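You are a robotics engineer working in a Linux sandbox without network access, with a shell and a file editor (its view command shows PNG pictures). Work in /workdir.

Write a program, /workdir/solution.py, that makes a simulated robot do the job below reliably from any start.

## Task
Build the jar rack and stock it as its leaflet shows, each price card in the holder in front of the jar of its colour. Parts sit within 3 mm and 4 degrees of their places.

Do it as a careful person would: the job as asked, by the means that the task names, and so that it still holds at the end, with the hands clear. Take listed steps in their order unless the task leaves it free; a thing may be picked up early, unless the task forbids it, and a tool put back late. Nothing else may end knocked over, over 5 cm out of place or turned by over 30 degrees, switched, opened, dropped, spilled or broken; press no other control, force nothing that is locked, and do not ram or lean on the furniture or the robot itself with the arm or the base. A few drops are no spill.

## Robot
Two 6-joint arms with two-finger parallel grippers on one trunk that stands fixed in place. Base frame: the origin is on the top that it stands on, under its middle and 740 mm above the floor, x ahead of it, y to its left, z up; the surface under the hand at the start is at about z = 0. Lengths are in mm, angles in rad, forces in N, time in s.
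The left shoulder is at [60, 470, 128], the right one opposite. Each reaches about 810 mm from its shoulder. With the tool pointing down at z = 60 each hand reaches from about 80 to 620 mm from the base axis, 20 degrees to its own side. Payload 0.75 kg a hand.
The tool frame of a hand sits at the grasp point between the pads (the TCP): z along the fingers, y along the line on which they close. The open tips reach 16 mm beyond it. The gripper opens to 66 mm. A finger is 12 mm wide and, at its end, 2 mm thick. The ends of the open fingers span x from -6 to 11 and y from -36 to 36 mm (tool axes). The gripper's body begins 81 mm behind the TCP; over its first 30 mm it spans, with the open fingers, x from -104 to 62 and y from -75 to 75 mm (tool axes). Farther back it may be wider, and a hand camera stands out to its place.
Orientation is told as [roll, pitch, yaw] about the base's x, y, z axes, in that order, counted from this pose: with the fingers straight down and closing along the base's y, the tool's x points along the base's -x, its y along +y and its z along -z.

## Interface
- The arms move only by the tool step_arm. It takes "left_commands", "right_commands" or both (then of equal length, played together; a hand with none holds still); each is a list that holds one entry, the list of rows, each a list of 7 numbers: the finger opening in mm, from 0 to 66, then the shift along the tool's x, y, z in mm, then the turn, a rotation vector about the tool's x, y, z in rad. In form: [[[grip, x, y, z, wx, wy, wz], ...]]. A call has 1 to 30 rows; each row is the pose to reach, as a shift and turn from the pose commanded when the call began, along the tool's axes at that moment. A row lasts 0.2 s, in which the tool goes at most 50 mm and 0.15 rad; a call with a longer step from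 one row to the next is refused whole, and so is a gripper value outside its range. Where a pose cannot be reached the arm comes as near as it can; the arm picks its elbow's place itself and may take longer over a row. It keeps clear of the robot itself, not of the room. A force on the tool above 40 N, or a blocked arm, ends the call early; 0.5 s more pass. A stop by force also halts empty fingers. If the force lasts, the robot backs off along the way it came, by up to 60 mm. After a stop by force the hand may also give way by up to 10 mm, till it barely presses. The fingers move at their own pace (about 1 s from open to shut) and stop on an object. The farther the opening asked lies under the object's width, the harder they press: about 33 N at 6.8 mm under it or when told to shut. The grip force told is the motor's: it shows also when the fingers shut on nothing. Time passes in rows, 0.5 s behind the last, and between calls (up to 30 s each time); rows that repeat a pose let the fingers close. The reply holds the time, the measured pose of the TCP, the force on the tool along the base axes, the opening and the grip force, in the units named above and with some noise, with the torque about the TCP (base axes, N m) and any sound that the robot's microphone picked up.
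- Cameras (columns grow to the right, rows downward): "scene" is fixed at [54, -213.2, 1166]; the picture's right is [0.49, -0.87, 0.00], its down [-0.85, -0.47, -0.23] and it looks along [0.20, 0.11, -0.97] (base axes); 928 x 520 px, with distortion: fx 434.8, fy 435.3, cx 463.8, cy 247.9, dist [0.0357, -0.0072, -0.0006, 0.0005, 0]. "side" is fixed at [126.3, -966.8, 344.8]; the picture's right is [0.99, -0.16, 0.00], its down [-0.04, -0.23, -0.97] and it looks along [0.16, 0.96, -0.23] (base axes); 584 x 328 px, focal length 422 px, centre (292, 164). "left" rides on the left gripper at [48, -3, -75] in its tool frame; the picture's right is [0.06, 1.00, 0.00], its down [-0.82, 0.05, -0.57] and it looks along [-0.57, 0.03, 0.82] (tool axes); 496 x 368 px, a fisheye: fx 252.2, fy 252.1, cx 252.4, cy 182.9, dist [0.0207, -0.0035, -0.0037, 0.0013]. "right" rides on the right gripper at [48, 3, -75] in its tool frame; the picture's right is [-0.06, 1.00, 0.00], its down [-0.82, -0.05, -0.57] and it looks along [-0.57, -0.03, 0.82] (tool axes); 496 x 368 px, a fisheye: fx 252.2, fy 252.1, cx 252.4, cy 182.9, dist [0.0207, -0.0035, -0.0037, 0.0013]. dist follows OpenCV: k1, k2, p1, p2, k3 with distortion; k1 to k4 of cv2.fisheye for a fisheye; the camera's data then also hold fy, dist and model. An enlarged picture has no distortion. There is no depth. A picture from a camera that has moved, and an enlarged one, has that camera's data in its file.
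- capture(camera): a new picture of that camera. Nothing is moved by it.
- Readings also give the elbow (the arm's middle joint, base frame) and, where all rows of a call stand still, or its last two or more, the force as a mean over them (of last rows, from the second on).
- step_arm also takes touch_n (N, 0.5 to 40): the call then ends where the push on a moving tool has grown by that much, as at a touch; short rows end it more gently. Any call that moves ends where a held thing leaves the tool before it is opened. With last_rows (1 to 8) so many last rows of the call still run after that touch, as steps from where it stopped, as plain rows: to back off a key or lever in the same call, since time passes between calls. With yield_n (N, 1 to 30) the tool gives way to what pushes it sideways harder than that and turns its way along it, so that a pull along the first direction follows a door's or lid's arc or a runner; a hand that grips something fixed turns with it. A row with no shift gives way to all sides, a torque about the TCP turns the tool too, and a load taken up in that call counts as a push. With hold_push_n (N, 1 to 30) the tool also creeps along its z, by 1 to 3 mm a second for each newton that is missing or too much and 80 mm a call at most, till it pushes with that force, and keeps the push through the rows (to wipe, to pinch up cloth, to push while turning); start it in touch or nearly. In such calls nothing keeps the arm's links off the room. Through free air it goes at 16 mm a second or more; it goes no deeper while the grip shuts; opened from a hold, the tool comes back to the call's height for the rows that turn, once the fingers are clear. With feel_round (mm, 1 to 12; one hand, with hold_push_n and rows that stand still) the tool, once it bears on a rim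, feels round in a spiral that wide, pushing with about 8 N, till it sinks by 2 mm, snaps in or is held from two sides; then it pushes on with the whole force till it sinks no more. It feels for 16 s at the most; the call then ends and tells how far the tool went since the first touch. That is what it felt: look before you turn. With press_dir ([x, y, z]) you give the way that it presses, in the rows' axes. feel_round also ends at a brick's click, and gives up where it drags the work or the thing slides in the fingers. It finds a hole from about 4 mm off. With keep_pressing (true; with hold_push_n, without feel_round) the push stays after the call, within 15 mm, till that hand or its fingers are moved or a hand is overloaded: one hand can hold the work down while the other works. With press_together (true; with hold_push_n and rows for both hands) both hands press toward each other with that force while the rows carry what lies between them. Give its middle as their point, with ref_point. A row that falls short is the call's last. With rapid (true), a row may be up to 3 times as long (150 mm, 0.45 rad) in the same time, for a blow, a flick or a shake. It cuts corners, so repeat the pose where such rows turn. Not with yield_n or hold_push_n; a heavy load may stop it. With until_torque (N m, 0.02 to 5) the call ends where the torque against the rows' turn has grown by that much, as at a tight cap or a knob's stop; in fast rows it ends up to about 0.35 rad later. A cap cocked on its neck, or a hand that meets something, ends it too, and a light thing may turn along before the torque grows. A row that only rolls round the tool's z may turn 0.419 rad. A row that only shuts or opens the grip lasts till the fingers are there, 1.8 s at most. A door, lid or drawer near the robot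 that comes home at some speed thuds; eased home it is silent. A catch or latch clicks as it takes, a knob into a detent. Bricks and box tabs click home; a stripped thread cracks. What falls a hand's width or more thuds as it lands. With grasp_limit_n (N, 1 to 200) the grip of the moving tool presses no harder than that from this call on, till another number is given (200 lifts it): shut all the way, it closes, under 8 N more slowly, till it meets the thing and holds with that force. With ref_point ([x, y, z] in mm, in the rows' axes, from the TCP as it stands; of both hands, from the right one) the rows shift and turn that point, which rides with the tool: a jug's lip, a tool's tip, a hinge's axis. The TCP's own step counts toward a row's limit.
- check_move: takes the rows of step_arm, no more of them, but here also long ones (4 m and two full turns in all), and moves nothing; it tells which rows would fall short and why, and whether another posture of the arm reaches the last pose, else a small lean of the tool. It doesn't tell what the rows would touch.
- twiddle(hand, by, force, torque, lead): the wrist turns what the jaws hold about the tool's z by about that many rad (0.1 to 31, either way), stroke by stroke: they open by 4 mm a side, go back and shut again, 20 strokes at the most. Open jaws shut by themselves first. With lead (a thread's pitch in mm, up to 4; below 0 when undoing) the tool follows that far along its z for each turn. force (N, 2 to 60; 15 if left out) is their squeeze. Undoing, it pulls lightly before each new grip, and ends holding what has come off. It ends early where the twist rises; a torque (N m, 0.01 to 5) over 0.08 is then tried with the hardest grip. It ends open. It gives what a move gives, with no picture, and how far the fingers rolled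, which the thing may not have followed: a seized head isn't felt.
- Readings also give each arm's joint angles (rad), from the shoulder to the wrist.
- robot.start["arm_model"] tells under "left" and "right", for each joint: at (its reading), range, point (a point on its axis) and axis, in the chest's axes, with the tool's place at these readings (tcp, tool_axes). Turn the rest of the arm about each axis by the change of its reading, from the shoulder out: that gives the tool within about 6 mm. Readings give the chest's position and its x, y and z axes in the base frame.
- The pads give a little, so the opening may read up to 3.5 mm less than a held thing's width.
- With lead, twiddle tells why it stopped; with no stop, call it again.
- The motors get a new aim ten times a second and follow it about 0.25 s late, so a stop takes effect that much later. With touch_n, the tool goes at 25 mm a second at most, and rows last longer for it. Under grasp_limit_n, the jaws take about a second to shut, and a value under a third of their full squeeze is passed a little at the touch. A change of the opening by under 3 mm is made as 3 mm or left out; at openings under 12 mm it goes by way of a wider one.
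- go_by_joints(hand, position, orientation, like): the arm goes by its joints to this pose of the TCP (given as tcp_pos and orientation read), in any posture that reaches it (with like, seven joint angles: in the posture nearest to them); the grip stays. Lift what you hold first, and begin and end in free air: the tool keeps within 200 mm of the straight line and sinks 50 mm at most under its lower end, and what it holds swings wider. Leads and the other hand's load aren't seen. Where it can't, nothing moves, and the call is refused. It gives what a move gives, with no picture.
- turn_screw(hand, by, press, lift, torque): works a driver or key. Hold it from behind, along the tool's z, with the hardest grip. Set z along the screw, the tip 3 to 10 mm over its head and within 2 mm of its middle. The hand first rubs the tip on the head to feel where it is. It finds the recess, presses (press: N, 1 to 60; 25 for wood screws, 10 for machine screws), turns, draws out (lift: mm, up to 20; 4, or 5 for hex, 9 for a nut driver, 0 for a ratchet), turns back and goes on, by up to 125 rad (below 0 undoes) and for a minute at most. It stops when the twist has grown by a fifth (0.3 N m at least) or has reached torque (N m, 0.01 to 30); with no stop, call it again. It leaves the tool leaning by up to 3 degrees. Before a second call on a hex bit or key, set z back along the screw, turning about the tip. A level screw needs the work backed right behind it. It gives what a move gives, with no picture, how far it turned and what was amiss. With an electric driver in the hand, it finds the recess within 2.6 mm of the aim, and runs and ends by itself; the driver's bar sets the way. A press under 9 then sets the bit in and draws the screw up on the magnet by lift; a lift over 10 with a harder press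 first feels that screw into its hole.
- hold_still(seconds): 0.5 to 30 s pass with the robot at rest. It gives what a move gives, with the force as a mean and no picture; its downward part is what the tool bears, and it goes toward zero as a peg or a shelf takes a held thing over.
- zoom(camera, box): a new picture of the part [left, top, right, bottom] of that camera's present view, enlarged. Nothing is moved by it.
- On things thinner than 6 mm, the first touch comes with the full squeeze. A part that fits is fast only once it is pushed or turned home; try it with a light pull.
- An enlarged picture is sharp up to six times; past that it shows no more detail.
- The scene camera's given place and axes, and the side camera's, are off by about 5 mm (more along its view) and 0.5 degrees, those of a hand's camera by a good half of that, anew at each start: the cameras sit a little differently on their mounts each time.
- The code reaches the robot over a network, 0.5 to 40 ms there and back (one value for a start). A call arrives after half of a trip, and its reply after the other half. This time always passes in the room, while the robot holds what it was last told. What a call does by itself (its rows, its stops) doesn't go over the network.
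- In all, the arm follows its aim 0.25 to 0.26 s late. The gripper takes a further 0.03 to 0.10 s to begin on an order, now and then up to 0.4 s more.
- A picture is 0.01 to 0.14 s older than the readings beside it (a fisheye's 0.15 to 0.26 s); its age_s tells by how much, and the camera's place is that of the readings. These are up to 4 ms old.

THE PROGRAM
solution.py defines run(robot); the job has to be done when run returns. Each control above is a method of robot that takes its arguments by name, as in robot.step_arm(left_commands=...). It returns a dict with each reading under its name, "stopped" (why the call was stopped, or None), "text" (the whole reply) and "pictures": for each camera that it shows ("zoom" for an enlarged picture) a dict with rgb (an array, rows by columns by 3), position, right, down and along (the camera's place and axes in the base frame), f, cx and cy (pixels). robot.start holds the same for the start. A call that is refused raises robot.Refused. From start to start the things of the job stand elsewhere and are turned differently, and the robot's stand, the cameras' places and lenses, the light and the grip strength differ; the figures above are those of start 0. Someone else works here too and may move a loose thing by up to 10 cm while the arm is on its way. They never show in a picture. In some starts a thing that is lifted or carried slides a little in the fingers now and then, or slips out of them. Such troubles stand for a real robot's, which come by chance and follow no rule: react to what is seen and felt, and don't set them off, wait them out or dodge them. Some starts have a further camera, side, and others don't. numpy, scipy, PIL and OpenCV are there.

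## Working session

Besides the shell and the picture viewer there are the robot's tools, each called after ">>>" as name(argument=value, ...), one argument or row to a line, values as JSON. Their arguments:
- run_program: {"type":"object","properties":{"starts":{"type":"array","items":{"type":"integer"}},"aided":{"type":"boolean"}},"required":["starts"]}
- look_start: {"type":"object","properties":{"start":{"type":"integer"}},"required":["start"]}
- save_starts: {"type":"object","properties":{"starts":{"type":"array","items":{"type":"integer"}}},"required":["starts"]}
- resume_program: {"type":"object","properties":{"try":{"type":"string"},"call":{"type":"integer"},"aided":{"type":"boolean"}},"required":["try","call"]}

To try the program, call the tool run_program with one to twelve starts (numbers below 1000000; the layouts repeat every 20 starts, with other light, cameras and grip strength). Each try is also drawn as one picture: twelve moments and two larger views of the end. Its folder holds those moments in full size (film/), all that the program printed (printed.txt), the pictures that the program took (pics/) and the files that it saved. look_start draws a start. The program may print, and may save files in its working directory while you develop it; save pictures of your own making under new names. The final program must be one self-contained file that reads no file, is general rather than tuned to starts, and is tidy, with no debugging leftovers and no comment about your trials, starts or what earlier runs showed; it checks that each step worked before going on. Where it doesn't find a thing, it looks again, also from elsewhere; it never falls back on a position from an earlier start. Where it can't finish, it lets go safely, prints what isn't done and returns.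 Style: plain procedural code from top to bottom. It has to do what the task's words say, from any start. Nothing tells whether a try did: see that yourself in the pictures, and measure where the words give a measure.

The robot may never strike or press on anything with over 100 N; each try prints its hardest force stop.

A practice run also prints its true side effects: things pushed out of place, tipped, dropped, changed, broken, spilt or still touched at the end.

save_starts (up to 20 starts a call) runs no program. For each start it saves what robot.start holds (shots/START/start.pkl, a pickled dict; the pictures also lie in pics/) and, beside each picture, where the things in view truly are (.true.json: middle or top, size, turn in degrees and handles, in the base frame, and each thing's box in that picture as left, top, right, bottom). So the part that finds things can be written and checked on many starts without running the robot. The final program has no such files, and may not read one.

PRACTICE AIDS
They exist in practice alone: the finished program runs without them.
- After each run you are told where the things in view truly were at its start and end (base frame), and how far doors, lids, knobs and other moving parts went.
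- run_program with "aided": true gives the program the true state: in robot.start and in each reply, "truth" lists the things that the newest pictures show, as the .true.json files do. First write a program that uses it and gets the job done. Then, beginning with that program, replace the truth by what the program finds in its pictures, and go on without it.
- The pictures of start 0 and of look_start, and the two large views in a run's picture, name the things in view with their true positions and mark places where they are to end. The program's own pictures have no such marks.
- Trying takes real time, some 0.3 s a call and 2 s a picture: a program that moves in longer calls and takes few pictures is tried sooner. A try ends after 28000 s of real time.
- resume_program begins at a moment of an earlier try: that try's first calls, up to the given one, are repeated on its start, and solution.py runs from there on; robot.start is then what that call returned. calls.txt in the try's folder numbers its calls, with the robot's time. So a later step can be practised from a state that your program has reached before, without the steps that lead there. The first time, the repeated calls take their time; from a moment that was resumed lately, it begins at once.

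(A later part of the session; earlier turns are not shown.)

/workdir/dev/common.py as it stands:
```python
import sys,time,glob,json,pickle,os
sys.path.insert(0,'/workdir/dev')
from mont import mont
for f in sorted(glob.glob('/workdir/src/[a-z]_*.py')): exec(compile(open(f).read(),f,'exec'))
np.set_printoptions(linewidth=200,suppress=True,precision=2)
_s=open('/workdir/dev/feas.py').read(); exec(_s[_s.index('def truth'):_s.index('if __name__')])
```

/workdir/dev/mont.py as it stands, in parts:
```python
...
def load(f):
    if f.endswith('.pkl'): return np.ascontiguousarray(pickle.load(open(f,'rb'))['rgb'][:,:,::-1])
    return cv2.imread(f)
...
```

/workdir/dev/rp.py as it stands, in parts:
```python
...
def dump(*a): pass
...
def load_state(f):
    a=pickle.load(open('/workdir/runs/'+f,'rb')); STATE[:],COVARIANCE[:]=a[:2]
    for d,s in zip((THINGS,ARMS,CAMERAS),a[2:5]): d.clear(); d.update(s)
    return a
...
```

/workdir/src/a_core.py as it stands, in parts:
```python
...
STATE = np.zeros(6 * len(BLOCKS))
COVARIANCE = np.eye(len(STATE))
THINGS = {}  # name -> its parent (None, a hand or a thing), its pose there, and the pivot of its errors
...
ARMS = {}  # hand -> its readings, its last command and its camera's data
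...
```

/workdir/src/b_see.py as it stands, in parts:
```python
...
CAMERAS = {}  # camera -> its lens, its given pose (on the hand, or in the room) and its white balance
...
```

```bash
cd /workdir; cat src/c_plan.py
```

```text
# ---------------------------------------------------------------- keeping clear

def fixture(low, high, T=np.eye(4)):
    return dict(low=np.array([low]), high=np.array([high]), bounds=np.array([low, high])), T


# The camera's pole, the wall, the leaflet, the next workplace (just beyond this job's things) and the arms' feet.
NEIGHBOUR = flat(0, 450)
ROOM = [fixture((-60, -35, 0), (35, 35, 1200)), fixture((-60, -45, 0), (48, 45, 60)),
        fixture((750, -1500, 0), (900, 1500, 1200)),
        fixture((0, -800, 0), (300, -60, 340), pose((538, 0, 0), turn((0, 0.48, 0)))),
        fixture((190, 0, 0), (750, 900, 130), NEIGHBOUR), fixture((530, 20, 0), (750, 900, 340), NEIGHBOUR)]
ROOM += [fixture((-200, y - half, 0), (65 + half, y + half, top)) for y in (-470, 470) for half, top in ((102, 96), (45, 175))]


def scenery(without=()):
    return ROOM + [(SHAPES[name], where(name)) for name in THINGS if name not in without]


def distance(middles, radii, bodies):
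    """The least distance of each set of balls from the bodies, up to 40 mm."""
    least = np.full(len(middles), 40.)
    for S, T in bodies:
        local = (middles - T[:3, 3]) @ T[:3, :3]
        row, ball = np.nonzero(np.maximum(S['bounds'][0] - local, local - S['bounds'][1]).max(2) < radii + 40)
        if len(row):
            out = np.maximum(S['low'] - local[row, ball, None], local[row, ball, None] - S['high'])
            gaps = norm(out.clip(0), axis=2) + out.max(2).clip(None, 0)
            np.minimum.at(least, row, gaps.min(1) - radii[ball])
    return least


def apart(middles, radii, others, other_radii):
    gaps = cdist(middles.reshape(-1, 3), others) - other_radii
    return (gaps.min(1).reshape(len(middles), -1) - radii).min(1)


def clearance(hand, Q, gap, bodies, load=np.zeros((0, 3)), other=None, floor=0):
    """How far the arm and its load keep from the bodies, the table, itself and the other arm."""
    middles, radii = arm_balls(links(hand, Q), gap, load)
    upper, arm = len(UPPER_BALLS), len(UPPER_BALLS) + len(FOREARM_BALLS)
    least = np.minimum(distance(middles[:, upper:], radii[upper:], bodies), (middles[..., 2] - radii).min(1) - floor)
    outer = np.r_[arm:len(radii)][radii[arm:] < 30]
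    own = norm(middles[:, outer, None] - middles[:, None, :arm - 2], axis=3) - radii[outer, None] - radii[:arm - 2]
    least = np.minimum(least, own.min((1, 2)) + 5)
    if other is not None:
        near = other[1] > 6
        least = np.minimum(least, apart(middles, radii, other[0][near], other[1][near]) - 5)
    return least


def load_of(hand):
    name = held_by(hand)
    return apply(inv(where(hand)) @ where(name), SHAPES[name]['hull']) if name else np.zeros((0, 3))


def between(q0, q1, step):
    count = int(np.ceil(np.abs((q1 - q0) * [600, 550, 450, 260, 260, 150]).sum() / step)) + 1
    return np.linspace(q0, q1, count + 1)


EXITS = ((45, 0), (0, 45), (90, 0), (0, 100), (70, 70), (135, 0), (180, 0))


def find_path(hand, goal):
    """Joint angles from here to the goal, well clear of everything (two growing trees)."""
    start, gap, load = ARMS[hand]['q'], ARMS[hand]['gap'], load_of(hand)
    bodies, other = scenery([held_by(hand)]), present_balls(OTHER[hand])
    ends = np.array([start, goal])
    end_room = clearance(hand, ends, gap, bodies, load, other, 45) - 1.5
    end_points = apply(links(hand, ends)[:, 5], np.vstack([np.eye(3) * 100, -UP * 200]))

    def free(q0, q1):
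        Q = between(q0, q1, 22)
        points = apply(links(hand, Q)[:, 5], np.vstack([np.eye(3) * 100, -UP * 200]))
        away = norm(points[:, None] - end_points, axis=3).max(2)
        need = np.minimum(26, (end_room + 0.2 * away).min(1))
        return all((clearance(hand, Q[k], gap, bodies, load, other, 45) > need[k]).all()
                   for k in (np.s_[2::5], np.arange(len(Q)) % 5 != 2) if len(Q[k]))

    trees = [[(start, [start])], [(goal, [goal])]]
    path = [start, goal] if free(start, goal) else None
    for attempt in range(900):
        if path:
            break
        tree, far = trees[attempt % 2], trees[1 - attempt % 2]
        if attempt < 2 * len(EXITS):
            up, back = EXITS[attempt // 2]
            aim = solve(hand, shifted(links(hand, tree[0][0])[0, 5] @ pose((0, 0, -back)), UP * up))[0][0]
        else:
            aim = start + (goal - start) * RANDOM.random() + RANDOM.normal([0, -0.3, -0.1, 0, 0, 0], 0.45)
        aim = aim.clip(LOW + 0.2, HIGH - 0.1)
        q, way = min(tree, key=lambda node: norm(node[0] - aim))
        stride = 1 if attempt < 2 * len(EXITS) else np.exp(RANDOM.uniform(-2.2, 0))
        aim = q + (aim - q) * min(1, stride / (norm(aim - q) + 1e-9))
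        if free(q, aim):
            tree.append((aim, way + [aim]))
            for q, rest in sorted(far, key=lambda node: norm(node[0] - aim))[:2]:
                if not path and free(aim, q):
                    path = (way + [aim] + rest[::-1])[::1 - 2 * (attempt % 2)]
    if not path:
        return None
    short = [0]
    while short[-1] < len(path) - 1:
        short.append(next(j for j in range(len(path) - 1, short[-1], -1)
                          if j == short[-1] + 1 or free(path[short[-1]], path[j])))
    return [path[i] for i in short]


# ---------------------------------------------------------------- choosing grips

def make_grips(name):
    """Poses of the hand on a part, with a cost for each that grows with its lean and its offset."""
    x, y = np.eye(3)[:2]
    spots = {'panel': [((0, 20, 70), x, 0), ((0, 5, 66), x, 0.2), ((0, 38, 72), x, 0.3), ((0, 62, 72), x, 0.8),
                       ((0, 64, 110), x, 1.2), ((0, 64, 150), x, 1.6)],
             'shelf': [((s, 0, z), y, abs(s) / 24 + cost) for s in (0, -PITCH, PITCH) for z, cost in ((12, -2), (15, 0))],
             'sign': [((s, 0, 38), y, abs(s) / 40) for s in (0, -25, 25, -50, 50, -80, 80, -105, 105)],
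             'card': [((s, 0, z), y, (s / 15) ** 2 + cost) for s in (0, -12, 12, -18, 18) for z, cost in ((25, 0), (34, 0.7), (38, 2.3))],
             'jar': [((0, 0, z), turn(UP * a) @ x, cost) for a in np.arange(12) * 15 * DEG for z, cost in ((36, 0), (49, 1.5))]}[kind(name)]
    leans = {'panel': 75, 'shelf': 45, 'sign': 60, 'card': 53, 'jar': 53}[kind(name)]
    grips, costs = [], []
    for (spot, closing, cost), lean, flip in itertools.product(spots, np.arange(-10, 11) * 7.5, (1, -1)):
        along = turn(closing * lean * DEG) @ -UP
        grip = pose(spot - 7 * along, np.c_[np.cross(closing * flip, along), closing * flip, along])
        if abs(lean) <= leans and distance(apply(grip, PALM[:, :3])[None], PALM[:, 3], [(SHAPES[name], np.eye(4))])[0] > 7:
            grips.append(grip)
            costs.append(cost + (lean / 35) ** 2)
    return np.array(grips), np.array(costs)


def make_flat_grips(name):
    """Poses of the hand on the edges of a part that lies flat, from either side, with their costs."""
    spots, closing, face = {'panel': ([(0, 64, z) for z in (112, 130, 150)], 1, 0),
                            'sign': ([(s, 0, 27.5) for s in (0, -30, 30, -60, 60)], 2, 1),
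                            'card': ([(s, 0, 17) for s in (-14, 14, 0)], 2, 1)}[kind(name)]
    grips, costs = [], []
    for i, depth, lean, side, flip in itertools.product(range(len(spots)), (8, 3, 0.3), range(-30, 31, 10), (1, -1), (1, -1)):
        across = np.eye(3)[closing] * flip
        along = turn(across * lean * DEG) @ np.eye(3)[face] * side
        grips.append(pose(spots[i] + (depth - 16) * along, np.c_[np.cross(across, along), across, along]))
        costs.append(0.7 * i + 3 - depth / 3 + (lean / 12) ** 2)
    return np.array(grips), np.array(costs)


def style(name, hold):
    """How a part is gripped: in the usual way, or by its edges after it has come to lie flat."""
    usual = abs(hold[{'panel': 0}.get(kind(name), 1), 1]) > 0.7
    return kind(name) if usual or kind(name) in STANDS_ALONE else 'flat ' + kind(name)


GRIPS = {kind(name): make_grips(name) for name in ('panel 1', 'shelf 1', 'sign', 'red card', 'red jar')}
GRIPS.update({'flat ' + kind(name): make_flat_grips(name) for name in ('panel 1', 'sign', 'red card')})
BACK_OFF = pose((0, 0, -45))
RETREAT = np.array([np.eye(4), pose((0, 0, -20)), BACK_OFF])
RELAY_COST = 5
STANDS_ALONE = ('shelf', 'jar')
SHUNNED = {hand: [] for hand in SIDE}  # joint angles at which the present step has met with a setback


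def way_cost(hand, gap, ways, bodies, least=-1):
    """The cost of ways (candidates by steps by hand poses): infinite where blocked or out of reach."""
    Q, ok = solve(hand, ways)
    Q, ok = Q.reshape(*ways.shape[:2], 6), ok.reshape(ways.shape[:2]).all(1)
    cost = np.full(len(ways), np.inf)
    if ok.any():
        room = clearance(hand, Q[ok].reshape(-1, 6), gap, bodies, floor=1.5)
        room = room.reshape(ok.sum(), -1).min(1)
        limit = np.minimum(Q[ok] - LOW, HIGH - Q[ok]).min((1, 2))
        cost[ok] = 4 * np.exp(-room / 4) + 3 * np.exp(-limit / 0.07) + 3 * np.exp((LOW[2] - Q[ok, :, 2].min(1)) / 0.2)
        cost[ok] += sum(8 * np.exp(-norm(Q[ok] - q, axis=2).min(1) / 0.3) for q in SHUNNED[hand])
        cost[ok] += np.where((room > least) & (np.ptp(Q[ok], axis=1).max(1) < 1), 0, np.inf)
    return cost


def take_cost(hand, name, T, grips):
    """The cost of taking a part that stands at T with each of the grips."""
    at, lift = T @ grips, UP * LIFT[kind(name)]
    ways = np.stack([at @ BACK_OFF, at @ pose((0, 0, -20)), at, shifted(at, lift / 2), shifted(at, lift)], 1)
    k = style(name, grips[0])
    return way_cost(hand, OPENING[k], ways, scenery([name]), -1 if k == kind(name) else -2.5)


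def stations(name, seat):
    """A part's poses on its way into a seat: brought there, hovering, and where it is let go."""
    k = kind(name)
    return np.array([seat @ pose(shift) for shift in (ENTRY[k], UP * (RIMS[k][0] + 5), UP * max(0, LAST_AIM[k]))])


def turned_seats(name, seat):
    return [seat @ flat(0, 0, 0, a) for a in (np.arange(24) * 15 * DEG if kind(name) == 'jar' else [0])]


def seat_cost(hand, name, seat, grips, least=-1):
    """The cost of seating a part with each of the grips, and the best turn of the seat for each."""
    seats = np.array(turned_seats(name, seat))
    at = seats[None, :, None] @ stations(name, np.eye(4)) @ grips[:, None, None]
    ways = np.concatenate([at, at[:, :, 2:] @ BACK_OFF], 2).reshape(-1, 4, 4, 4)
    _, first, same = np.unique(ways[:, 2].round(1).reshape(-1, 16) + 0., axis=0, return_index=True, return_inverse=True)
    cost = way_cost(hand, OPENING[kind(name)], ways[first], scenery([name]), least)[same].reshape(len(grips), -1)
    return cost.min(1) + (0 if style(name, grips[0]) == kind(name) else np.inf), seats[cost.argmin(1)]


def grips_fit(name, first, second):
    """Whether two hands can hold a part at once, and each back off from it."""
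    for one, two in ((first, second), (second, first)):
        a, b = (hand_balls(OPENING[style(name, grip)]) for grip in (one, two))
        if apart(apply(one @ RETREAT, a[:, :3]), a[:, 3], apply(two, b[:, :3]), b[:, 3]).min() < 6:
            return False
    return True


def random_poses(count, low, high, tilt):
    T = spin(2, RANDOM.uniform(0, 2 * np.pi, count))
    return shifted(T @ spin(0, RANDOM.normal(0, tilt, count)) @ spin(1, RANDOM.normal(0, tilt, count)),
                   RANDOM.uniform(low, high, (count, 3)))


def arms_fit(angles, gaps):
    """Whether each arm's way keeps clear of the other arm at its start, truly and as the motors tell."""
    for hand, (frames, least) in itertools.product(SIDE, ((links, 0), (chain, 10))):
        (way, radii), (other, _) = (arm_balls(frames(arm, angles[arm]), gaps[arm]) for arm in (hand, OTHER[hand]))
        k = radii > least
        room = apart(way[:, k], radii[k], other[0, k], radii[k])
        if room.min() < 5 + 0.7 * least or room[-1] < 25:
            return False
    return True


def meeting(name, giver, given, taken):
    """A pose in the air where one hand can pass a part to the other, and each can leave; or None."""
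    holds, bodies = {giver: given, OTHER[giver]: taken}, scenery([name])
    gaps = {hand: OPENING[style(name, hold)] for hand, hold in holds.items()}
    T = random_poses(2000, (170, -130, 170), (460, 130, 340), 0.35) @ pose(-(given + taken)[:3, 3] / 2)
    angles, cost = {}, 3 * (1 - T[:, 2, 2])
    for hand, hold in holds.items():
        Q, ok = solve(hand, T[:, None] @ hold @ np.r_[RETREAT, [pose((0, 0, -100))]])
        angles[hand] = Q = Q.reshape(-1, 4, 6)
        cost += np.where(ok.reshape(-1, 4).all(1), np.exp(-np.minimum(Q - LOW, HIGH - Q) / 0.2).sum((1, 2)) / 2, np.inf)
    for i in np.argsort(cost)[:min(40, np.isfinite(cost).sum())]:
        Q, part = {hand: angles[hand][i] for hand in SIDE}, [(SHAPES[name], T[i])]
        if (apply(T[i], SHAPES[name]['hull'])[:, 2].min() > 70
                and distance(apply(T[i:i + 1], SHAPES[name]['hull']), np.zeros(len(SHAPES[name]['hull'])), bodies)[0] > 30
                and all(clearance(hand, Q[hand], gaps[hand], bodies, floor=45).min() > 25 for hand in SIDE)
                and all(clearance(hand, Q[hand][-1], gaps[hand], part)[0] > 15 for hand in SIDE) and arms_fit(Q, gaps)):
            return T[i]
    return None


def plan_pass(name, giver, givens, give_cost, seat):
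    """The cheapest pair of grips, and a meeting pose, for passing a part on: so that the other hand
    can seat it, or else so that it can pass it back."""
    grips, cost = GRIPS[kind(name)]
    for onward in (seat_cost(OTHER[giver], name, seat, grips)[0], 25):
        total, tried = give_cost[:, None] + cost + onward, 0
        for point, least in (((0, 0, 7, 1), 20), ((0, 0, -90, 1), 115)):
            total[cdist(givens @ point, grips @ point) < least] = np.inf
        for flat_index in np.argsort(total, axis=None)[:min(2000, np.isfinite(total).sum())]:
            i, j = np.unravel_index(flat_index, total.shape)
            if tried < 20 and grips_fit(name, givens[i], grips[j]):
                tried += 1
                T = meeting(name, giver, givens[i], grips[j])
                if T is not None:
                    return total[i, j], givens[i], grips[j], T
    return np.inf, None, None, None


def plan_rest(name, hand, grip, seat=None):
    """A free place on the table for a held part; with a seat, one from which it can be brought there."""
    grips, cost = GRIPS[kind(name)]
    bodies, hull = scenery([name]), SHAPES[name]['hull']
    spots = random_poses(4000, (110, -420, 0), (540, 420, 0), 0)
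    spots = spots[solve(hand, spots @ pose(ENTRY[kind(name)]) @ grip)[1]]
    spots = spots[distance(apply(spots, hull), np.zeros(len(hull)), bodies) > 28][:500]
    at = spots[:, None] @ stations(name, np.eye(4)) @ grip
    total = way_cost(hand, OPENING[kind(name)], np.concatenate([at, at[:, 2:] @ BACK_OFF], 1), bodies)
    if seat is not None:
        onward = {server: cost + seat_cost(server, name, seat, grips)[0] for server in SIDE}
        server = min(SIDE, key=lambda server: onward[server].min())
        best = np.argsort(onward[server])[:60]
        order = np.argsort(total + norm(spots[:, :3, 3] - shoulder(server), axis=1) / 60)
        total[order[30:]] = np.inf
        for i in order[:30]:
            total[i] += (onward[server][best] + take_cost(server, name, spots[i], grips[best])).min()
    return spots[total.argmin()] if np.isfinite(total).any() else None


def plan_take(name, T, seat, grips, cost):
    """The hand and grip to take a part with: straight to its seat if that is easy, else by a relay."""
    taking = {hand: cost + take_cost(hand, name, T, grips) for hand in SIDE}
    options = []
    for hand in SIDE:
        if np.isfinite(taking[hand]).any():
            total = taking[hand] + seat_cost(hand, name, seat, grips)[0]
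            options.append((total.min(), hand, grips[total.argmin()]))
    if options and min(option[0] for option in options) > RELAY_COST:
        for _, hand, _ in list(options):
            if kind(name) in STANDS_ALONE:
                options.append((taking[hand].min() + RELAY_COST + 2, hand, grips[taking[hand].argmin()]))
            else:
                total, grip, _, _ = plan_pass(name, hand, grips, taking[hand], seat)
                options.append((total + RELAY_COST, hand, grip))
    return min(options, key=lambda option: option[0], default=(np.inf, None, None))
```

```bash
cd /workdir; cat src/d_move.py src/z_dev.py; cat dev/build.py dev/t9.py
```

```text
# ---------------------------------------------------------------- moving

FRICTION = np.array([2.8, 2, 6, 2.2, 2.2, 2.6]) / 1000
ASTRAY = np.array([0.05, 0.05, 0.05, 4, 4, 3])


def note(reply):
    """Takes the readings from a reply. An arm that has moved has new play in its joints."""
    for hand in SIDE:
        arm = ARMS.setdefault(hand, {})
        R = Rotation.from_euler('xyz', reply[hand + '_orientation']).as_matrix() @ HAND_DOWN
        read = pose(reply[hand + '_tcp_pos'], R)
        coarse, fine = np.delete(reply[hand + '_joint angles'], 2), unchain(hand, read)[0]
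        q = fine if np.abs(fine - coarse).max() < 0.1 else coarse
        relax(hand + ' play', ARM_ERRORS['play'], np.exp(-np.abs(q - arm.get('q', q)).sum()))
        arm.update(q=q, read=read, gap=reply[hand + '_finger_gap'])
    return reply


def begin(start):
    THINGS.clear()
    reset('scene', [0.01] * 3 + [5, 5, 8])
    for hand, error in itertools.product(SIDE, ARM_ERRORS):
        reset(hand + ' ' + error, ARM_ERRORS[error])
    note(start)
    for camera in ('scene', *SIDE):
        picture = start['pictures'][camera]
        mounted_on = ARMS[camera]['read'] if camera in SIDE else np.eye(4)
        CAMERAS[camera] = dict(lens(picture), mount=inv(mounted_on) @ given_pose(picture))
        balance(camera, picture['rgb'])
    for arm in ARMS.values():
        arm.update(command=arm['read'], opening=min(arm['gap'], 66), style='card', anchored=False)


def straight(start, end, step):
    """Poses along the straight way, no farther apart than the step."""
    shift, turned = (end - start)[:3, 3], turn_of(end @ inv(start))
    count = int(max(norm(shift), 330 * norm(turned)) / step) + 1
    return [pose(start[:3, 3] + t * shift, turn(t * turned) @ start[:3, :3]) for t in np.arange(1, count + 1) / count]


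def drop(hand):
    """Notes that a hand has lost its part, which is to be looked for right under it."""
    name = held_by(hand)
    T = where(name)
    put(name, None, shifted(T, -UP * apply(T, SHAPES[name]['hull'])[:, 2].min()), ASTRAY)
    LOST.add(name)
    raise Setback('the %s has slipped out of the fingers' % name)


def send(robot, hand, poses, **options):
    """Plays poses of the hand, as the motors tell them."""
    arm = ARMS[hand]
    poses = np.concatenate([straight(a, b, 48) for a, b in zip([arm['command'], *poses], poses)])
    while len(poses):
        steps = inv(arm['command']) @ poses[:29]
        turns = turn_of(steps)
        count = np.argmax(np.r_[norm(turns, axis=1) > 2.6, True])
        rows = np.c_[np.full(len(steps), arm['opening']), steps[:, :3, 3], turns][:count].tolist()
        reply = note(robot.step_arm(**{hand + '_commands': [rows + rows[-1:]]}, **options))
        arm['command'], poses = poses[count - 1], poses[count:]
        trace_move(hand, reply, count)  # dev
        if reply['stopped'] or 'out of reach' in reply['text'] or norm((arm['read'] - arm['command'])[:3, 3]) > 45:
            arm.update(command=arm['read'], anchored=False, trim=-lead(arm['q'], 0))
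            for holder in SIDE:
                if held_by(holder) and holder + ' hand): the held thing left the tool' in reply['text']:
                    drop(holder)
            raise Setback('the %s hand was stopped on its way' % hand)


def grip(robot, hand, opening, **options):
    ARMS[hand]['opening'] = opening
    send(robot, hand, [ARMS[hand]['command']], **options)


def lead(q, sense):
    """How far the soft joints have to be aimed ahead: for the arm's weight, and for their friction."""
    elbow, forearm = UPPER_ARM * np.sin(q[1] + ELBOW_BEND), FOREARM * np.sin(q[1] + q[2])
    sag = np.array([0, 68 * elbow + 28 * forearm, 28 * forearm, 0, 0, 0]) / 1e6
    return (FRICTION + [0, 0.5 * abs(sag[1]), 0, 0, 0, 0]) * sense - sag


def steer(robot, hand, Q, learning):
    """Leads the joints through the rows of angles, and learns from what they leave over."""
    arm, aims, sense = ARMS[hand], [], 0
    for q, before in zip(Q, [arm['q'], *Q]):
        sense = np.clip(sense + (q - before) / 0.0012, -1, 1)
        arm['trim'] = arm['trim'] * np.exp(-np.abs(q - before).sum() / 1.5)
        aims.append(q + lead(q, sense) + arm['trim'])
    trace_steer(hand, Q, aims, sense)  # dev
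    send(robot, hand, chain(hand, aims)[:, 5])
    trace_steer(hand, None, learning)  # dev
    arm['trim'] = arm['trim'] + learning * (Q[-1] - arm['q'])


def miss(hand, target):
    """How far the hand is off the target, in mm, counting its turn as well."""
    T = where(hand)
    return max(norm((T - target)[:3, 3] * [1, 1, 0.5]), 90 * norm(turn_of(target @ inv(T))))


def glide(robot, hand, target, within=1.0, tries=1, step=8, learning=0.6):
    """Goes straight to the target, and again while the hand is not near enough."""
    for _ in range(tries):
        if miss(hand, target) > within:
            steer(robot, hand, solve(hand, straight(where(hand), target, step))[0], learning)


def go_by_joints(robot, hand, q):
    T = chain(hand, q)[0, 5]
    note(robot.go_by_joints(hand=hand, position=T[:3, 3].tolist(), like=np.insert(q, 2, 0).tolist(),
                            orientation=Rotation.from_matrix(T[:3, :3] @ HAND_DOWN).as_euler('xyz').tolist()))
    ARMS[hand].update(command=T, anchored=True, trim=np.zeros(6))


def travel(robot, hand, target):
    """Takes the hand through free air to the target."""
    Q, ok = solve(hand, target)
    path = find_path(hand, Q[0]) if ok[0] else None
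    if path is None:
        raise NoWay('no free way for the %s hand' % hand)
    rows = []
    for q0, q1 in zip(path, path[1:]):
        Q = between(q0, q1, 3)
        T = chain(hand, Q)[:, 5]
        length = np.r_[0, np.cumsum(np.maximum(norm(np.diff(T[:, :3, 3], axis=0), axis=1) / 30,
                                               norm(turn_of(inv(T[:-1]) @ T[1:]), axis=1) / 0.11))]
        ease = np.linspace(0, 1, int(1.2 * length[-1]) + 3)[1:]
        ease -= 0.2 * np.sin(2 * np.pi * ease) / (2 * np.pi)
        rows += list(q0 + (q1 - q0) * np.interp(ease * length[-1], length, np.linspace(0, 1, len(Q)))[:, None])
    steer(robot, hand, rows, 0.6)


def parking(hand, heading=1.1):
    return flat(*shoulder(hand)[:2], 0, -SIDE[hand] * heading) @ pose((270, 0, 290), HAND_DOWN)


def park(robot, hand, heading=1.1):
    if miss(hand, parking(hand, heading)) > 40:
        travel(robot, hand, parking(hand, heading))
    if not ARMS[hand]['anchored']:
        go_by_joints(robot, hand, ARMS[hand]['q'])


def rise(robot):
    """Lifts both hands from where they start and swings them out of the scene camera's way."""
    for hand in SIDE:
        T = ARMS[hand]['read']
        inward = (shoulder(hand) - T[:3, 3]) * [1, 1, 0]
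        send(robot, hand, straight(T, shifted(T, UP * max(0, 340 - T[2, 3]) + inward * max(0, 1 - 430 / norm(inward))), 25))
    for hand in SIDE:
        go_by_joints(robot, hand, unchain(hand, shifted(parking(hand), UP * 30))[0])


# ---- dev only
import time, pickle, os, traceback
np.set_printoptions(linewidth=200, suppress=True, precision=1)
DEV = dict(t0=time.time(), n=0, calls=0, file=None, pics=True, steer=[], truth=[])


def log(*a):
    text = '%4d %4.0f ' % (DEV['calls'], time.time() - DEV['t0']) + ' '.join('%.2f' % x if isinstance(x, float) else str(x) for x in a)
    print(text, file=DEV['file'], flush=True)


def trace(view, shares):
    DEV['n'] += 1
    DEV['last'] = view
    log('   pic', DEV['n'], view['camera'], 'f%.0f' % view['f'], ' '.join('%s %.2f/%.0f' % (k.replace('stand', 'st').replace(' ', ''), *v) for k, v in shares.items() if v[1] > 3))
    if DEV['pics']:
        im = view['image'][:, :, ::-1]
        im = np.ascontiguousarray(np.clip(im * (240 / max(120, np.percentile(im, 99.5))), 0, 255).astype('uint8'))
        if 'edges' in view:
            for u, m in zip(view['edges']['uv'], view['met']):
                cv2.circle(im, np.round(u).astype(int).tolist(), 1, (0, 255, 0) if m > 0.3 else (0, 0, 255), -1)
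        cv2.imwrite('v%03d.jpg' % DEV['n'], im)


def trace_stains(views, stains, name, near):
    pickle.dump((STATE, COVARIANCE, THINGS, ARMS, CAMERAS, views, name, near), open('f%04d.pkl' % DEV['calls'], 'wb'))


def trace_fit(view, name):
    before = STATE.copy(), RANDOM.bit_generator.state
    trace(view, fit(view, [name])[1])
    STATE[:] = before[0]


def dump(names):
    pickle.dump((STATE, np.float32(COVARIANCE), THINGS, ARMS, CAMERAS, names, DEV['calls']), open('s%03d.pkl' % (DEV['n'] + 1), 'wb'))


def trace_steer(hand, Q, aims, sense=None):
    if Q is not None:
        DEV['steer'].append([hand, ARMS[hand]['q'], np.array(Q)[-2:], np.array(aims)[-1], sense, held_by(hand), DEV['calls']])
    else:
        DEV['steer'][-1] += [ARMS[hand]['q'], aims]


def trace_move(hand, reply, count):
    head = reply['text'].split('time_s')[0].strip()
    extra = [l for l in reply['text'].split('\n') if not l.startswith(('left_', 'right_', 'time_s', 'chest')) and 'joints allow' not in l and 'stops so far' not in l]
    if reply['stopped'] or extra:
        log('   move', hand, count, reply['stopped'], extra)


class Counted:
    def __init__(self, robot):
        self.robot, self.start, self.Refused = robot, robot.start, robot.Refused

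    def __getattr__(self, key):
        def call(**kw):
            DEV['calls'] += 1
            t0 = time.time()
            reply = getattr(self.robot, key)(**kw)
            if reply.get('truth') and (not DEV['truth'] or DEV['truth'][-1][2] != reply['truth']):
                DEV['truth'].append((DEV['calls'], DEV['n'] + 1, reply['truth']))
            DEV['real'] = DEV.get('real', 0) + time.time() - t0
            return reply
        return call


def checkpoint(robot, step):
    reply = note(robot.hold_still(seconds=0.5))
    pickle.dump((STATE, COVARIANCE, THINGS, ARMS, CAMERAS, DEV['calls'], DEV['n'], step, TAKEN_FROM, NEIGHBOUR, LOST), open('ck%04d.pkl' % DEV['calls'], 'wb'))
    log('CHECKPOINT')
    DEV['steps'] = DEV.get('steps', 0) + 1
    if DEV['steps'] > STEPS_MAX:
        raise RuntimeError('enough')


def resume(robot):
    if not RESUME:
        return False
    a, b, c, d, e, DEV['calls'], DEV['n'], DEV['step'], f, NEIGHBOUR[:], *g = pickle.loads(RESUME)
    LOST.update(*g)
    TAKEN_FROM.update(f)
    STATE[:], COVARIANCE[:] = a, b
    THINGS.update(c), ARMS.update(d), CAMERAS.update(e)
    [arm.setdefault('style', 'panel') for arm in ARMS.values()]
    return True


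STEPS_MAX = 99
RESUME = None
real_run = run


def run(robot):
    DEV['file'] = open('log.txt', 'w')
    try:
        real_run(Counted(robot))
    except Exception:
        log(traceback.format_exc())
        print(traceback.format_exc().strip().split('\n')[-1])
    pickle.dump((STATE, COVARIANCE, THINGS, ARMS, CAMERAS), open('end.pkl', 'wb'))
    pickle.dump(DEV['steer'], open('steer.pkl', 'wb'))
    pickle.dump(DEV['truth'], open('truth.pkl', 'wb'))
    log('END', 'robot %.0f s, cpu %.0f s' % (DEV.get('real', 0), time.process_time()))
import sys,glob
s=''.join(open(f).read() for f in sorted(glob.glob('/workdir/src/[a-z]_*.py')))
import os
s=s.replace('STEPS_MAX = 99','STEPS_MAX = '+os.environ.get('N','99'))
if len(sys.argv)>1:
    import base64,zlib
    s=s.replace('RESUME = None','import base64, zlib\nRESUME = zlib.decompress(base64.b64decode(%r))'%base64.b64encode(zlib.compress(open(sys.argv[1],'rb').read())))
open('/workdir/solution.py','w').write(s)
from rp import *
a=load_state('026_start24/end.pkl')
ck=pickle.load(open(sorted(glob.glob('/workdir/runs/026_start24/ck*.pkl'))[0],'rb'))
print(THINGS['panel 2'],ARMS['right']['gap'])
pickle.dump((STATE,COVARIANCE,THINGS,ARMS,CAMERAS,98,40,0,ck[8],ck[9],{'panel 2'}),open('/tmp/ck.pkl','wb'))
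```

```bash
cd /workdir; cat src/e_look.py
```

```text
# ---------------------------------------------------------------- looking

ON_TABLE = np.array([0.002, 0.002, 0.04, 6, 6, 0.2])
ON_TABLE_DRIFT = np.array([0, 0, 0.01, 1.5, 1.5, 0])
SLID = np.array([0.015, 0.1, 0.015, 5, 0.6, 5])
SEATED = {'panel': (0.002, 0.008, 0.002, 0.25, 0.25, 0.15), 'shelf': (0.004, 0.002, 0.004, 0.6, 0.6, 0.2),
          'sign': (0.03, 0.002, 0.004, 0.7, 0.6, 0.3), 'card': (0.06, 0.01, 0.01, 0.5, 0.4, 0.2),
          'jar': (0.01, 0.01, 0.01, 0.9, 0.9, 0.2)}
FOOTPRINT = {'base': (['dark'], 290, 170, 18), 'shelf': (['white'], 280, 58, 8),
             'panel stand': (['wood', 'orange'], 120, 165, 15), 'sign stand': (['wood'], 140, 44, 15),
             'card stand': (['wood', *SWEETS], 205, 70, 12)}
FOOTPRINT.update({jar: ([colour], 36, 36, 58) for colour, jar in zip(SWEETS, JARS)})
BASE_STRIP = (['orange'], 220, 6, 17)
CONTENTS = {'panel stand': {'panel 1': flat(-35, 0, 10), 'panel 2': flat(35, 0, 10)}, 'sign stand': {'sign': flat(0, 0, 8)}}
CARD_PLACES = [flat(x, y, 8) for y in (-22.3, 22.3) for x in (-68, 0, 68)]


def family(name):
    return [name] + [member for child, thing in THINGS.items() if thing['parent'] == name for member in family(child)]


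def carrier(name):
    """The thing on the table, or in a hand, that a thing rides on."""
    parent = THINGS[name]['parent']
    return carrier(parent) if parent in THINGS else name


def unsettle(name, share=1.):
    """Allows for a thing, and all that it rests on, to have shifted a little."""
    parent = THINGS[name]['parent']
    if parent is None:
        loosen(name, share * ON_TABLE_DRIFT * [1, 1, kind(name) != 'jar', 1, 1, 1])
    elif parent not in SIDE:
        relax(name, THINGS[name]['sigma'], np.sqrt(1 - share ** 2 / 2))
        unsettle(parent, share)


def hull_of(*names):
    return np.vstack([apply(where(name), SHAPES[name]['hull']) for name in names])


def agreement(pictures, names):
    """The share of the things' edge points that the pictures have met, and their number."""
    share, count = np.array([shares.get(name, (0, 0)) for shares in pictures for name in names]).T
    return share @ count / (count.sum() + 1e-9), count.sum()


def try_guesses(view, name, guesses, least=0.38):
    """Fits a thing from each guess (its parent, pose and spread) and keeps the one that meets the
    picture best. Returns whether any of them fits."""
    before, results = (STATE.copy(), COVARIANCE.copy(), dict(THINGS)), []
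    for guess in guesses:
        put(name, *guess)
        covariance, shares = fit(view, family(name))
        results.append((*agreement([shares], family(name)), STATE.copy(), covariance, dict(THINGS)))
        STATE[:], COVARIANCE[:] = before[:2]
        THINGS.update(before[2])
    share, count = np.array([result[:2] for result in results]).T
    score = share * count / (0.7 * count + 0.3 * count.max() + 3)
    log('find', name, *['%.2f/%.0f' % result[:2] for result in results])  # dev
    if score.max() < least:
        return False
    STATE[:], COVARIANCE[:], things = results[score.argmax()][2:]
    THINGS.update(things)
    return True


def find_in(robot, view, name, left):
    """Looks for a thing that stands upright on the table, first in the view and then enlarged.
    One that was found before is also looked for all round its last place."""
    spread, last = ON_TABLE * [1, 1, kind(name) != 'jar', 1, 1, 1], where(name)
    places = [(*patch, 0) for patch in patches(view, family(name), left, *FOOTPRINT.get(name) or FOOTPRINT[kind(name)])]
    if name == 'base':
        places += [(*patch, 79.3) for patch in patches(view, family(name), left, *BASE_STRIP)]
    for _, x, y, yaw, offset in sorted(places, reverse=True):
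        poses = [flat(x, y, 0, yaw + half) @ flat(0, offset) for half in (0, np.pi)]
        if name in ('sign stand', 'card stand') or kind(name) == 'jar':
            poses = [max(poses, key=lambda T: T[:3, 1] @ T[:3, 3])]
        around = apply(np.array(poses), SHAPES[name]['hull']).reshape(-1, 3)
        close = snap(robot, view['camera'], np.vstack([around, around + UP * (190 if name == 'panel stand' else 20)]))
        if try_guesses(close, name, [(None, T, spread) for T in poses]):
            return True
    if last[2, 3] < -100 or kind(name) in ('shelf', 'jar'):
        return False
    poses = [shifted(last, (x, y, 0)) for x, y in itertools.product(range(-80, 81, 40), repeat=2)]
    close = snap(robot, view['camera'], apply(np.array(poses), SHAPES[name]['hull']).reshape(-1, 3))
    return try_guesses(close, name, [(None, T, spread * [1, 1, 3, 2.5, 2.5, 1]) for T in poses], 0.5)


def overview(robot, number):
    """A picture of the table: by the scene camera with the arms turned aside in one of three ways,
    or by a hand's camera from one of six places."""
    for hand in SIDE:
        park(robot, hand, (1.1, 0.2, 1.9)[number] if number < 3 else 1.1)
    if number < 3:
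        return snap(robot, 'scene')
    hand, (heading, reach) = list(SIDE)[number % 2], ((-0.9, 400), (-0.2, 380), (-1.2, 280))[number // 2 % 3]
    travel(robot, hand, parking(hand, heading) @ pose((270 - reach, 0, -20), turn((0, 0.35, 0))))
    return snap(robot, hand)


def survey(robot, names):
    """Finds things on the table, and returns those that are not to be seen from anywhere."""
    missing = list(names)
    for name in missing:
        if name not in THINGS:
            put(name, None, flat(0, 0, -500), ON_TABLE)
            for part, local in CONTENTS.get(name, {}).items():
                put(part, name, local, 1.5 * np.array(SEATED[kind(part)]))
    for number in range(9):
        if missing:
            view = overview(robot, number)
            missing = [name for name in missing if not find_in(robot, view, name, 410 if number < 2 else 540)]
    NEIGHBOUR[1, 3] = max(NEIGHBOUR[1, 3], hull_of(*THINGS)[:, 1].max() + 40)
    return missing


def unpin():
    """Lets the scene camera and all that it has found shift together, till the hands have looked."""
    for axis in (3, 4):
        k = [AT[name].start + axis for name in BLOCKS if name == 'scene' or name in THINGS and not THINGS[name]['parent']]
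        COVARIANCE[np.ix_(k, k)] += 100


def viewpoints(hand, target, nearest, farthest, count=400, others=None):
    """Reachable and free joint angles from which the hand's camera faces the target."""
    T = spin(2, RANDOM.uniform(0, 2 * np.pi, count)) @ spin(1, RANDOM.uniform(-1.0, 0.6, count))
    T = T @ spin(0, RANDOM.normal(0, 0.3, count)) @ pose(R=HAND_DOWN)
    sight = CAMERAS[hand]['mount'][:3, 3] + RANDOM.uniform(nearest, farthest, (count, 1)) * [-0.45, 0, 0.89]
    T = shifted(T, target - np.einsum('nij,nj->ni', T[:, :3, :3], sight))
    Q, ok = solve(hand, T)
    Q = Q[ok & (np.minimum(Q - LOW, HIGH - Q).min(1) > 0.08)][:120]
    if len(Q):
        Q = Q[clearance(hand, Q, 66, scenery(), other=others or present_balls(OTHER[hand]), floor=70) > 35]
    return Q


def calibrate(robot, hand):
    """Learns an arm's errors from pictures of the things, taken in widely different postures."""
    names = sorted(THINGS, key=lambda name: norm(where(name)[:3, 3] - shoulder(hand) - [250, SIDE[hand] * 200, 0]))
    targets = [where(name)[:3, 3] for name in ('base', 'sign stand', names[0], names[4]) if name in THINGS]
    Q = np.vstack([viewpoints(hand, target, 300, 420) for target in targets])
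    Q = Q[links(hand, Q)[:, 5, 2, 3] > 210]
    chosen = [Q[norm(Q - np.median(Q, 0), axis=1).argmin()]]
    for _ in range(6):
        chosen.append(Q[cdist(Q * [1, 1, 1, 1, 1, 0.5], np.array(chosen) * [1, 1, 1, 1, 1, 0.5]).min(1).argmax()])
    grip(robot, hand, 66)
    for i, q in enumerate(chosen[:1] + sorted(chosen[1:], key=lambda q: q[5])):
        try:
            travel(robot, hand, links(hand, q)[0, 5])
        except Setback:
            continue
        picture = robot.capture(camera=hand)['pictures'][hand]
        if i == 0:
            balance(hand, picture['rgb'])
        absorb(make_view(hand, picture))
    park(robot, hand)


def read_cards(robot, name):
    """Tells which card stands in which place of their stand, by a picture from the front."""
    stand = where(name)
    hand = min(SIDE, key=lambda hand: norm(stand[:3, 3] - shoulder(hand)))
    Q = viewpoints(hand, stand[:3, 3], 200, 300, 1500)
    sights = apply(inv(stand), (links(hand, Q)[:, 5] @ CAMERAS[hand]['mount'])[:, :3, 3])
    travel(robot, hand, links(hand, Q[norm(sights - RANDOM.normal([0, -170, 180], 20), axis=1).argmin()])[0, 5])
    view = snap(robot, hand, np.vstack([hull_of(name), hull_of(name) + UP * 30]))
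    if absorb(view, [name])[name][0] < 0.3:
        raise Setback('the card stand is not where it was')
    face = np.array([(x, -0.8, z) for x in np.arange(-21, 22, 3) for z in (26, 29, 32)])
    uv = project(view, apply(where(name) @ np.array(CARD_PLACES), face))
    faces = chroma(cv2.remap(view['image'], np.float32(uv), None, cv2.INTER_LINEAR)).mean(1)
    match = np.cos(np.angle(faces / HUES[[MATERIALS.index(colour) for colour in SWEETS], None])) * np.abs(faces).clip(0, 0.12)
    order = max(itertools.permutations(range(6)), key=lambda order: match[range(6), order].sum())
    log('cards', order, match[range(6), order] / 0.12)  # dev
    if (match[range(6), order] < 0.035).sum() > 1:
        raise Setback('the cards cannot be told apart')
    for card, place in zip(CARDS, order):
        put(card, name, CARD_PLACES[place], 1.3 * np.array(SEATED['card']))
    absorb(view, family(name))


def spread_rows(name, reference):
    """How the corners of a thing move with the filter's state, seen from the reference."""
    (T, J), (frame, reference_J) = locate(name), locate(reference)
    low, high = SHAPES[name]['bounds']
    corners = apply(T, np.array(list(itertools.product(*zip(low, high * [1, 1, 0.3 if THINGS[name]['parent'] in SIDE else 1])))))
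    return np.vstack([np.c_[np.cross(corner, frame[:3, :3].T), frame[:3, :3].T] for corner in corners]) @ (J - reference_J)


def doubt(rows, covariance):
    return np.sqrt(np.einsum('ij,jk,ik->i', rows, covariance, rows, optimize=True).reshape(-1, 3).mean(0)) * [1, 1, 0.6]


def best_viewpoint(hand, name, reference, others):
    """The joint angles from which a picture would tell most about a thing's place on the reference."""
    arm, rows, L = ARMS[hand], spread_rows(name, reference), root(COVARIANCE)
    names = list({name, *(family(reference) if reference in THINGS else ())})
    target, present, results = hull_of(name).mean(0), dict(arm), []
    for q in [arm['q'], *viewpoints(hand, target, 170, 480, 800, others)[:24]]:
        arm.update(q=q, gap=66)
        T, J = locate_camera(hand)
        view = dict(CAMERAS[hand], T=T)
        view.update({key: 2 * view[key] for key in ('f', 'fy', 'cx', 'cy', 'size')})
        edges = outline(view, names, 10)
        G = edge_rows(edges, names, J, L)
        information = G.T * (0.6 * edge_weights(edges) * edges['telling']) @ G + np.eye(G.shape[1])
        left = norm(doubt(rows @ L, inv(information)[:len(L), :len(L)]))
        results.append((left * (1 if results else 0.8), len(results), q))
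    arm.update(present)
    return min(results)[2]


def follow(view, name):
    """Where a held part does not meet a picture, tries whether it has sunk or turned in the fingers."""
    hand, before = THINGS[name]['parent'], STATE.copy()
    T, sight = where(hand), (where(hand) - view['T'])[:3, 3]
    if WIDTH[ARMS[hand]['style']] < 10 and abs(sight @ T[:3, 1]) < 0.3 * norm(sight):
        return
    share, count = fit(view, [name])[1][name]
    STATE[:] = before
    if share > 0.62 or count < 10:
        return
    changes = [(3, 0), (12, 0), (22, 0)] + [(5, angle) for angle in (-0.45, -0.2, 0.2, 0.45) if kind(name) != 'jar']
    poses = [nudge(np.r_[0, angle, 0, -sunk * T[2, :3] * [1, 0, 1]], UP * 7) @ inv(T) @ where(name) for sunk, angle in changes]
    if try_guesses(view, name, [(hand, local, SLID) for local in poses], max(share + 0.15, 0.5)):
        print('The %s has slid in the fingers.' % name)
        log('SLID', view['camera'], share, THINGS[name]['local'][:3, 3], STATE[AT[name]][:3] / DEG, STATE[AT[name]][3:])  # dev
        loosen(name, SLID / 3)


def look_at(robot, camera, name, around=25):
    """Takes a picture of a thing and its surroundings, if the camera can see enough of it."""
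    view = dict(CAMERAS[camera], T=locate_camera(camera)[0])
    view.update({key: 4 * view[key] for key in ('f', 'fy', 'cx', 'cy', 'size')})
    points = outline(view, [name], 4)['point']
    if len(points) < 4:
        return {}
    corners = around * np.array(list(itertools.product((-1, 1), (-1, 1), (-1.5, 0.3))))
    view = snap(robot, camera, (points[:, None] + corners).reshape(-1, 3), 4)
    if THINGS[name]['parent'] in SIDE:
        follow(view, name)
    return absorb(view)


def inspect(robot, name, reference, within, helper=None, others=None):
    """Looks at a thing until its place on the reference is known well enough, if need be from
    a new viewpoint of the helping hand. Returns what each picture has met."""
    seen = [look_at(robot, camera, name) for camera in (*SIDE, 'scene')]
    for _ in range(2 if helper else 0):
        if doubt(spread_rows(name, reference), COVARIANCE).max() < within:
            break
        q = best_viewpoint(helper, name, reference, others)
        if norm(q - ARMS[helper]['q']) < 1e-6:
            break
        try:
            travel(robot, helper, links(helper, q)[0, 5])
        except NoWay:
            continue
        if ARMS[helper]['opening'] < 66:
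            grip(robot, helper, 66)
        seen += [look_at(robot, camera, name) for camera in (helper, 'scene')]
    log('inspect', name, np.round(agreement(seen, [name]), 1).tolist(), doubt(spread_rows(name, reference), COVARIANCE))  # dev
    return seen
```

```bash
cd /workdir/dev; cat > t9.py <<'E'
from rp import *
a=load_state('026_start24/end.pkl')
ck=pickle.load(open(sorted(glob.glob('/workdir/runs/026_start24/ck*.pkl'))[0],'rb'))
print(list(THINGS))
THINGS.pop(None,None)
print(THINGS['panel 2'],ARMS['right']['gap'])
pickle.dump((STATE,COVARIANCE,THINGS,ARMS,CAMERAS,98,40,0,ck[8],ck[9],{'panel 2'}),open('/tmp/ck.pkl','wb'))
E
python3 t9.py; cd ..; N=2 python3 dev/build.py /tmp/ck.pkl; tail -12 runs/026_start24/log.txt; tail -5 runs/026_start24/calls.txt; cat dev/lg.sh dev/sm.sh
```

```text
['panel stand', 'panel 1', 'panel 2', 'card stand', 'sign stand', 'sign', 'base', 'shelf 2', 'shelf 1', 'purple jar', 'pink jar', 'blue jar', 'red jar', 'yellow jar', 'green jar', 'purple card', 'pink card', 'blue card', 'red card', 'yellow card', 'green card', None]
{'parent': None, 'local': array([[  0.99,  -0.1 ,   0.  , 236.69],
       [  0.1 ,   0.99,   0.  , -95.11],
       [  0.  ,   0.  ,   1.  ,   0.  ],
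       [  0.  ,   0.  ,   0.  ,   1.  ]]), 'sigma': array([0.05, 0.05, 0.05, 4.  , 4.  , 3.  ]), 'pivot': array([236.69, -95.11,   0.  ])} 0.0
  File "solution.py", line 1005, in drop
    put(name, None, flat(*T[:2, 3], 0, np.arctan2(T[1, 0], T[0, 0])), ASTRAY)
    ~~~^^^^^^^^^^^^^^^^^^^^^^^^^^^^^^^^^^^^^^^^^^^^^^^^^^^^^^^^^^^^^^^^^^^^^^
  File "solution.py", line 243, in put
    reset(name, sigma)
    ~~~~~^^^^^^^^^^^^^
  File "solution.py", line 223, in reset
    at = AT[block]
         ~~^^^^^^^
KeyError: None

  98  201 END robot 193 s, cpu 9 s
94 186.4 s step_arm
95 193.3 s step_arm
96 196.1 s step_arm
97 202.6 s step_arm
98 205.9 s step_arm
#!/bin/bash
awk -v a=${2:-0} -v b=${3:-99999} '$1+0>=a && $1+0<=b' /workdir/runs/$1/log.txt | grep -v "move.*stops so far\| pic \|CHECK" | cut -c1-130 | awk '{ $2=""; printf "%s |", $0; if ($0 ~ /seated|SETB/) print "" }' | sed 's/  */ /g; s/inspect [a-z]* [a-z0-9]* */i/g'; echo
#!/bin/bash
# one line per part
awk -v a=${2:-0} -v b=${3:-99999} '$1+0>=a && $1+0<=b' /workdir/runs/$1/log.txt | grep -v "move.*stops so far\| pic \|inspect\|at grip\| find \| card [a-z]* [0-9] " | awk '{c=$1; $1=""; $2=""; s=$0;
 if ($3=="CHECKPOINT") {printf "\n%s:", c} else if ($3=="hover") {printf " h"} else if ($3=="sink") {printf "%s,", $4} else if ($3=="gap") {printf " g%s",$4} else {printf " |%s", substr(s,1,90)} }' | sed 's/  */ /g; s/\[ /[/g; s/ \]/]/g; s/seated [a-z]* [a-z0-9]* */S /g'; echo
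```

>>> resume_program(
  try="026_start24",
  call=98,
  aided=true,
)

```text
start 24: the program ran to its end; ended at 389 s after 133 calls; force stops 0; side effects: none; picture: runs/028_start24/film.png
truly, at the start (base frame, mm): jar rack base middle [303.0, -20.0, 15.0], turned 49.0 degrees; stepped side panel middle [519.0, 295.0, 104.0], turned -68.0 degrees; stepped side panel middle [545.0, 230.0, 104.0], turned -68.0 degrees; jar shelf middle [206.0, 388.0, 9.0], turned 83.0 degrees; jar shelf middle [336.0, 328.0, 9.0], turned -105.0 degrees; rack sign middle [526.0, -1.0, 36.0], turned -93.0 degrees; red sweet jar middle [339.0, -296.0, 30.0], turned -87.0 degrees; red price card middle [447.0, -383.0, 25.0], turned -97.0 degrees; yellow sweet jar middle [236.0, -247.0, 30.0], turned -96.0 degrees; yellow price card middle [489.0, -388.0, 25.0], turned -97.0 degrees; green sweet jar middle [351.0, -223.0, 30.0], turned -83.0 degrees; green price card middle [463.0, -248.0, 25.0], turned -97.0 degrees; purple sweet jar middle [182.0, -370.0, 30.0], turned -124.0 degrees; purple price card middle [497.0, -320.0, 25.0], turned -97.0 degrees; pink sweet jar middle [357.0, -369.0, 30.0], turned 84.0 degrees; pink price card middle [455.0, -315.0, 25.0], turned -97.0 degrees
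truly, at the end (base frame, mm): jar rack base middle [303.0, -20.0, 15.0], turned 49.0 degrees; stepped side panel middle [383.0, 72.0, 108.0], turned 49.0 degrees; stepped side panel middle [223.0, -112.0, 108.0], turned 49.0 degrees; jar shelf middle [206.0, 388.0, 9.0], turned 83.0 degrees; jar shelf middle [336.0, 328.0, 9.0], turned -105.0 degrees; rack sign middle [526.0, -1.0, 36.0], turned -93.0 degrees; red sweet jar middle [339.0, -296.0, 30.0], turned -87.0 degrees; red price card middle [447.0, -383.0, 25.0], turned -97.0 degrees; yellow sweet jar middle [236.0, -247.0, 30.0], turned -96.0 degrees; yellow price card middle [489.0, -388.0, 25.0], turned -97.0 degrees; green sweet jar middle [351.0, -223.0, 30.0], turned -83.0 degrees; green price card middle [463.0, -248.0, 25.0], turned -97.0 degrees; purple sweet jar middle [182.0, -370.0, 30.0], turned -124.0 degrees; purple price card middle [497.0, -320.0, 25.0], turned -97.0 degrees; pink sweet jar middle [357.0, -369.0, 30.0], turned 84.0 degrees; pink price card middle [455.0, -315.0, 25.0], turned -97.0 degrees
Setback: the panel 2 is not to be seen.
Setback: the panel 2 is not to be seen.
RuntimeError: enough
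```

```bash
cd /workdir; dev/lg.sh 028_start24 | head -40; ls runs/028_start24 | head -50
```

```text
100 SETBACK the panel 2 is not to be seen persist |
106 find panel 2 0.06/79 |107 find panel 2 0.06/82 |113 find panel 2 0.13/52 0.02/112 0.20/86 0.06/73 0.07/60 0.62/39 |114 find panel 2 0.06/48 |115 find panel 2 0.06/48 |115 found panel 2 False None [234.6 -73.7 0. ] 0.00 |115 SETBACK the panel 2 is not to be seen persist |
120 find panel 2 0.06/96 |121 find panel 2 0.11/99 |127 find panel 2 0.83/75 0.41/48 0.67/65 0.43/47 0.11/75 0.36/69 |129 i[0.9, 343.2] [1.6 1.7 0.4] |129 found panel 2 True None [232.2 -82.7 29.5] 85.39 |129 plan panel 2 inf None None |129 plan panel 2 5.83 left [ 8. 64. 112.] |135 i[0.9, 370.4] [0.9 0.7 0.8] |139 i[0.9, 358.6] [0.9 0.7 0.8] |142 at grip panel 2 [-0.2 0. 0. ] [-0.4 0.4 0.5] |143 gap 22.0 |150 i[0.9, 221.8] [0.8 0.6 0.6] |155 i[0.8, 240.6] [0.8 1. 0.6] |159 i[0.9, 233.4] [0.7 0.9 0.6] |162 at grip panel 2 [ 0.2 -0.2 0. ] [-0. -0.3 0.9] |163 gap 7.0 |171 i[0.8, 124.4] [0.3 0.3 0.3] |174 i[0.8, 130.2] [0.3 0.2 0.3] |179 hover 19.0 [1.6 0.6] |180 sink 10.4 [0.7 0.1] |181 sink 2.5 [ 0.4 -0.2] |182 sink -0.9 [1.1 0.1] |188 i[0.9, 168.6] [0.2 0.2 0.2] |188 seated panel 2 0.88 168.60 [ 0.4 -0. 0.1] [ 0.3 0.4 -0.5] |
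191 plan panel 1 3.16 left [ 0. 63.1 156.9] |196 i[0.8, 150.4] [0.8 0.8 0.6] |199 i[0.8, 136.4] [0.8 0.8 0.6] |202 at grip panel 1 [-0.2 0. 0. ] [0.1 0.4 1.3] |203 gap 7.0 |208 i[0.9, 48.4] [0.7 0.7 1. ] |217 i[0.9, 155.4] [0.2 0.3 0.2] |221 hover 18.3 [0. 0.8] |222 sink 11.0 [-0.1 -0.2] |223 sink 0.4 [-0.2 0.6] |230 i[0.9, 165.4] [0.2 0.2 0.1] |230 seated panel 1 0.86 165.40 [ 0.5 0. -0. ] [ 0. 0.4 -0.1] |
231 Traceback (most recent call last): |File line 2013, in run |real_run(Counted(robot)) |~~~~~~~~^^^^^^^^^^^^^^^^ |File line 1903, in run |build(robot) |~~~~~^^^^^^^ |File line 1871, in build |checkpoint(robot, # dev |~~~~~~~~~~^^^^^^^^^^^^^ |File line 1989, in checkpoint |raise |RuntimeError: | |231 END robot 153 s, cpu 12 s |
calls.txt
ck0099.pkl
ck0189.pkl
ck0231.pkl
end.pkl
f0113.pkl
f0127.pkl
film
film.png
log.txt
pics
printed.txt
s041.pkl
s042.pkl
s043.pkl
s044.pkl
s045.pkl
s046.pkl
s047.pkl
s048.pkl
s049.pkl
s050.pkl
s051.pkl
s052.pkl
s053.pkl
s054.pkl
s055.pkl
s056.pkl
s057.pkl
s058.pkl
s059.pkl
s060.pkl
s061.pkl
s062.pkl
s063.pkl
s064.pkl
s065.pkl
s066.pkl
s067.pkl
s068.pkl
s069.pkl
s070.pkl
s071.pkl
s072.pkl
s073.pkl
s074.pkl
s075.pkl
s076.pkl
s077.pkl
s078.pkl
```

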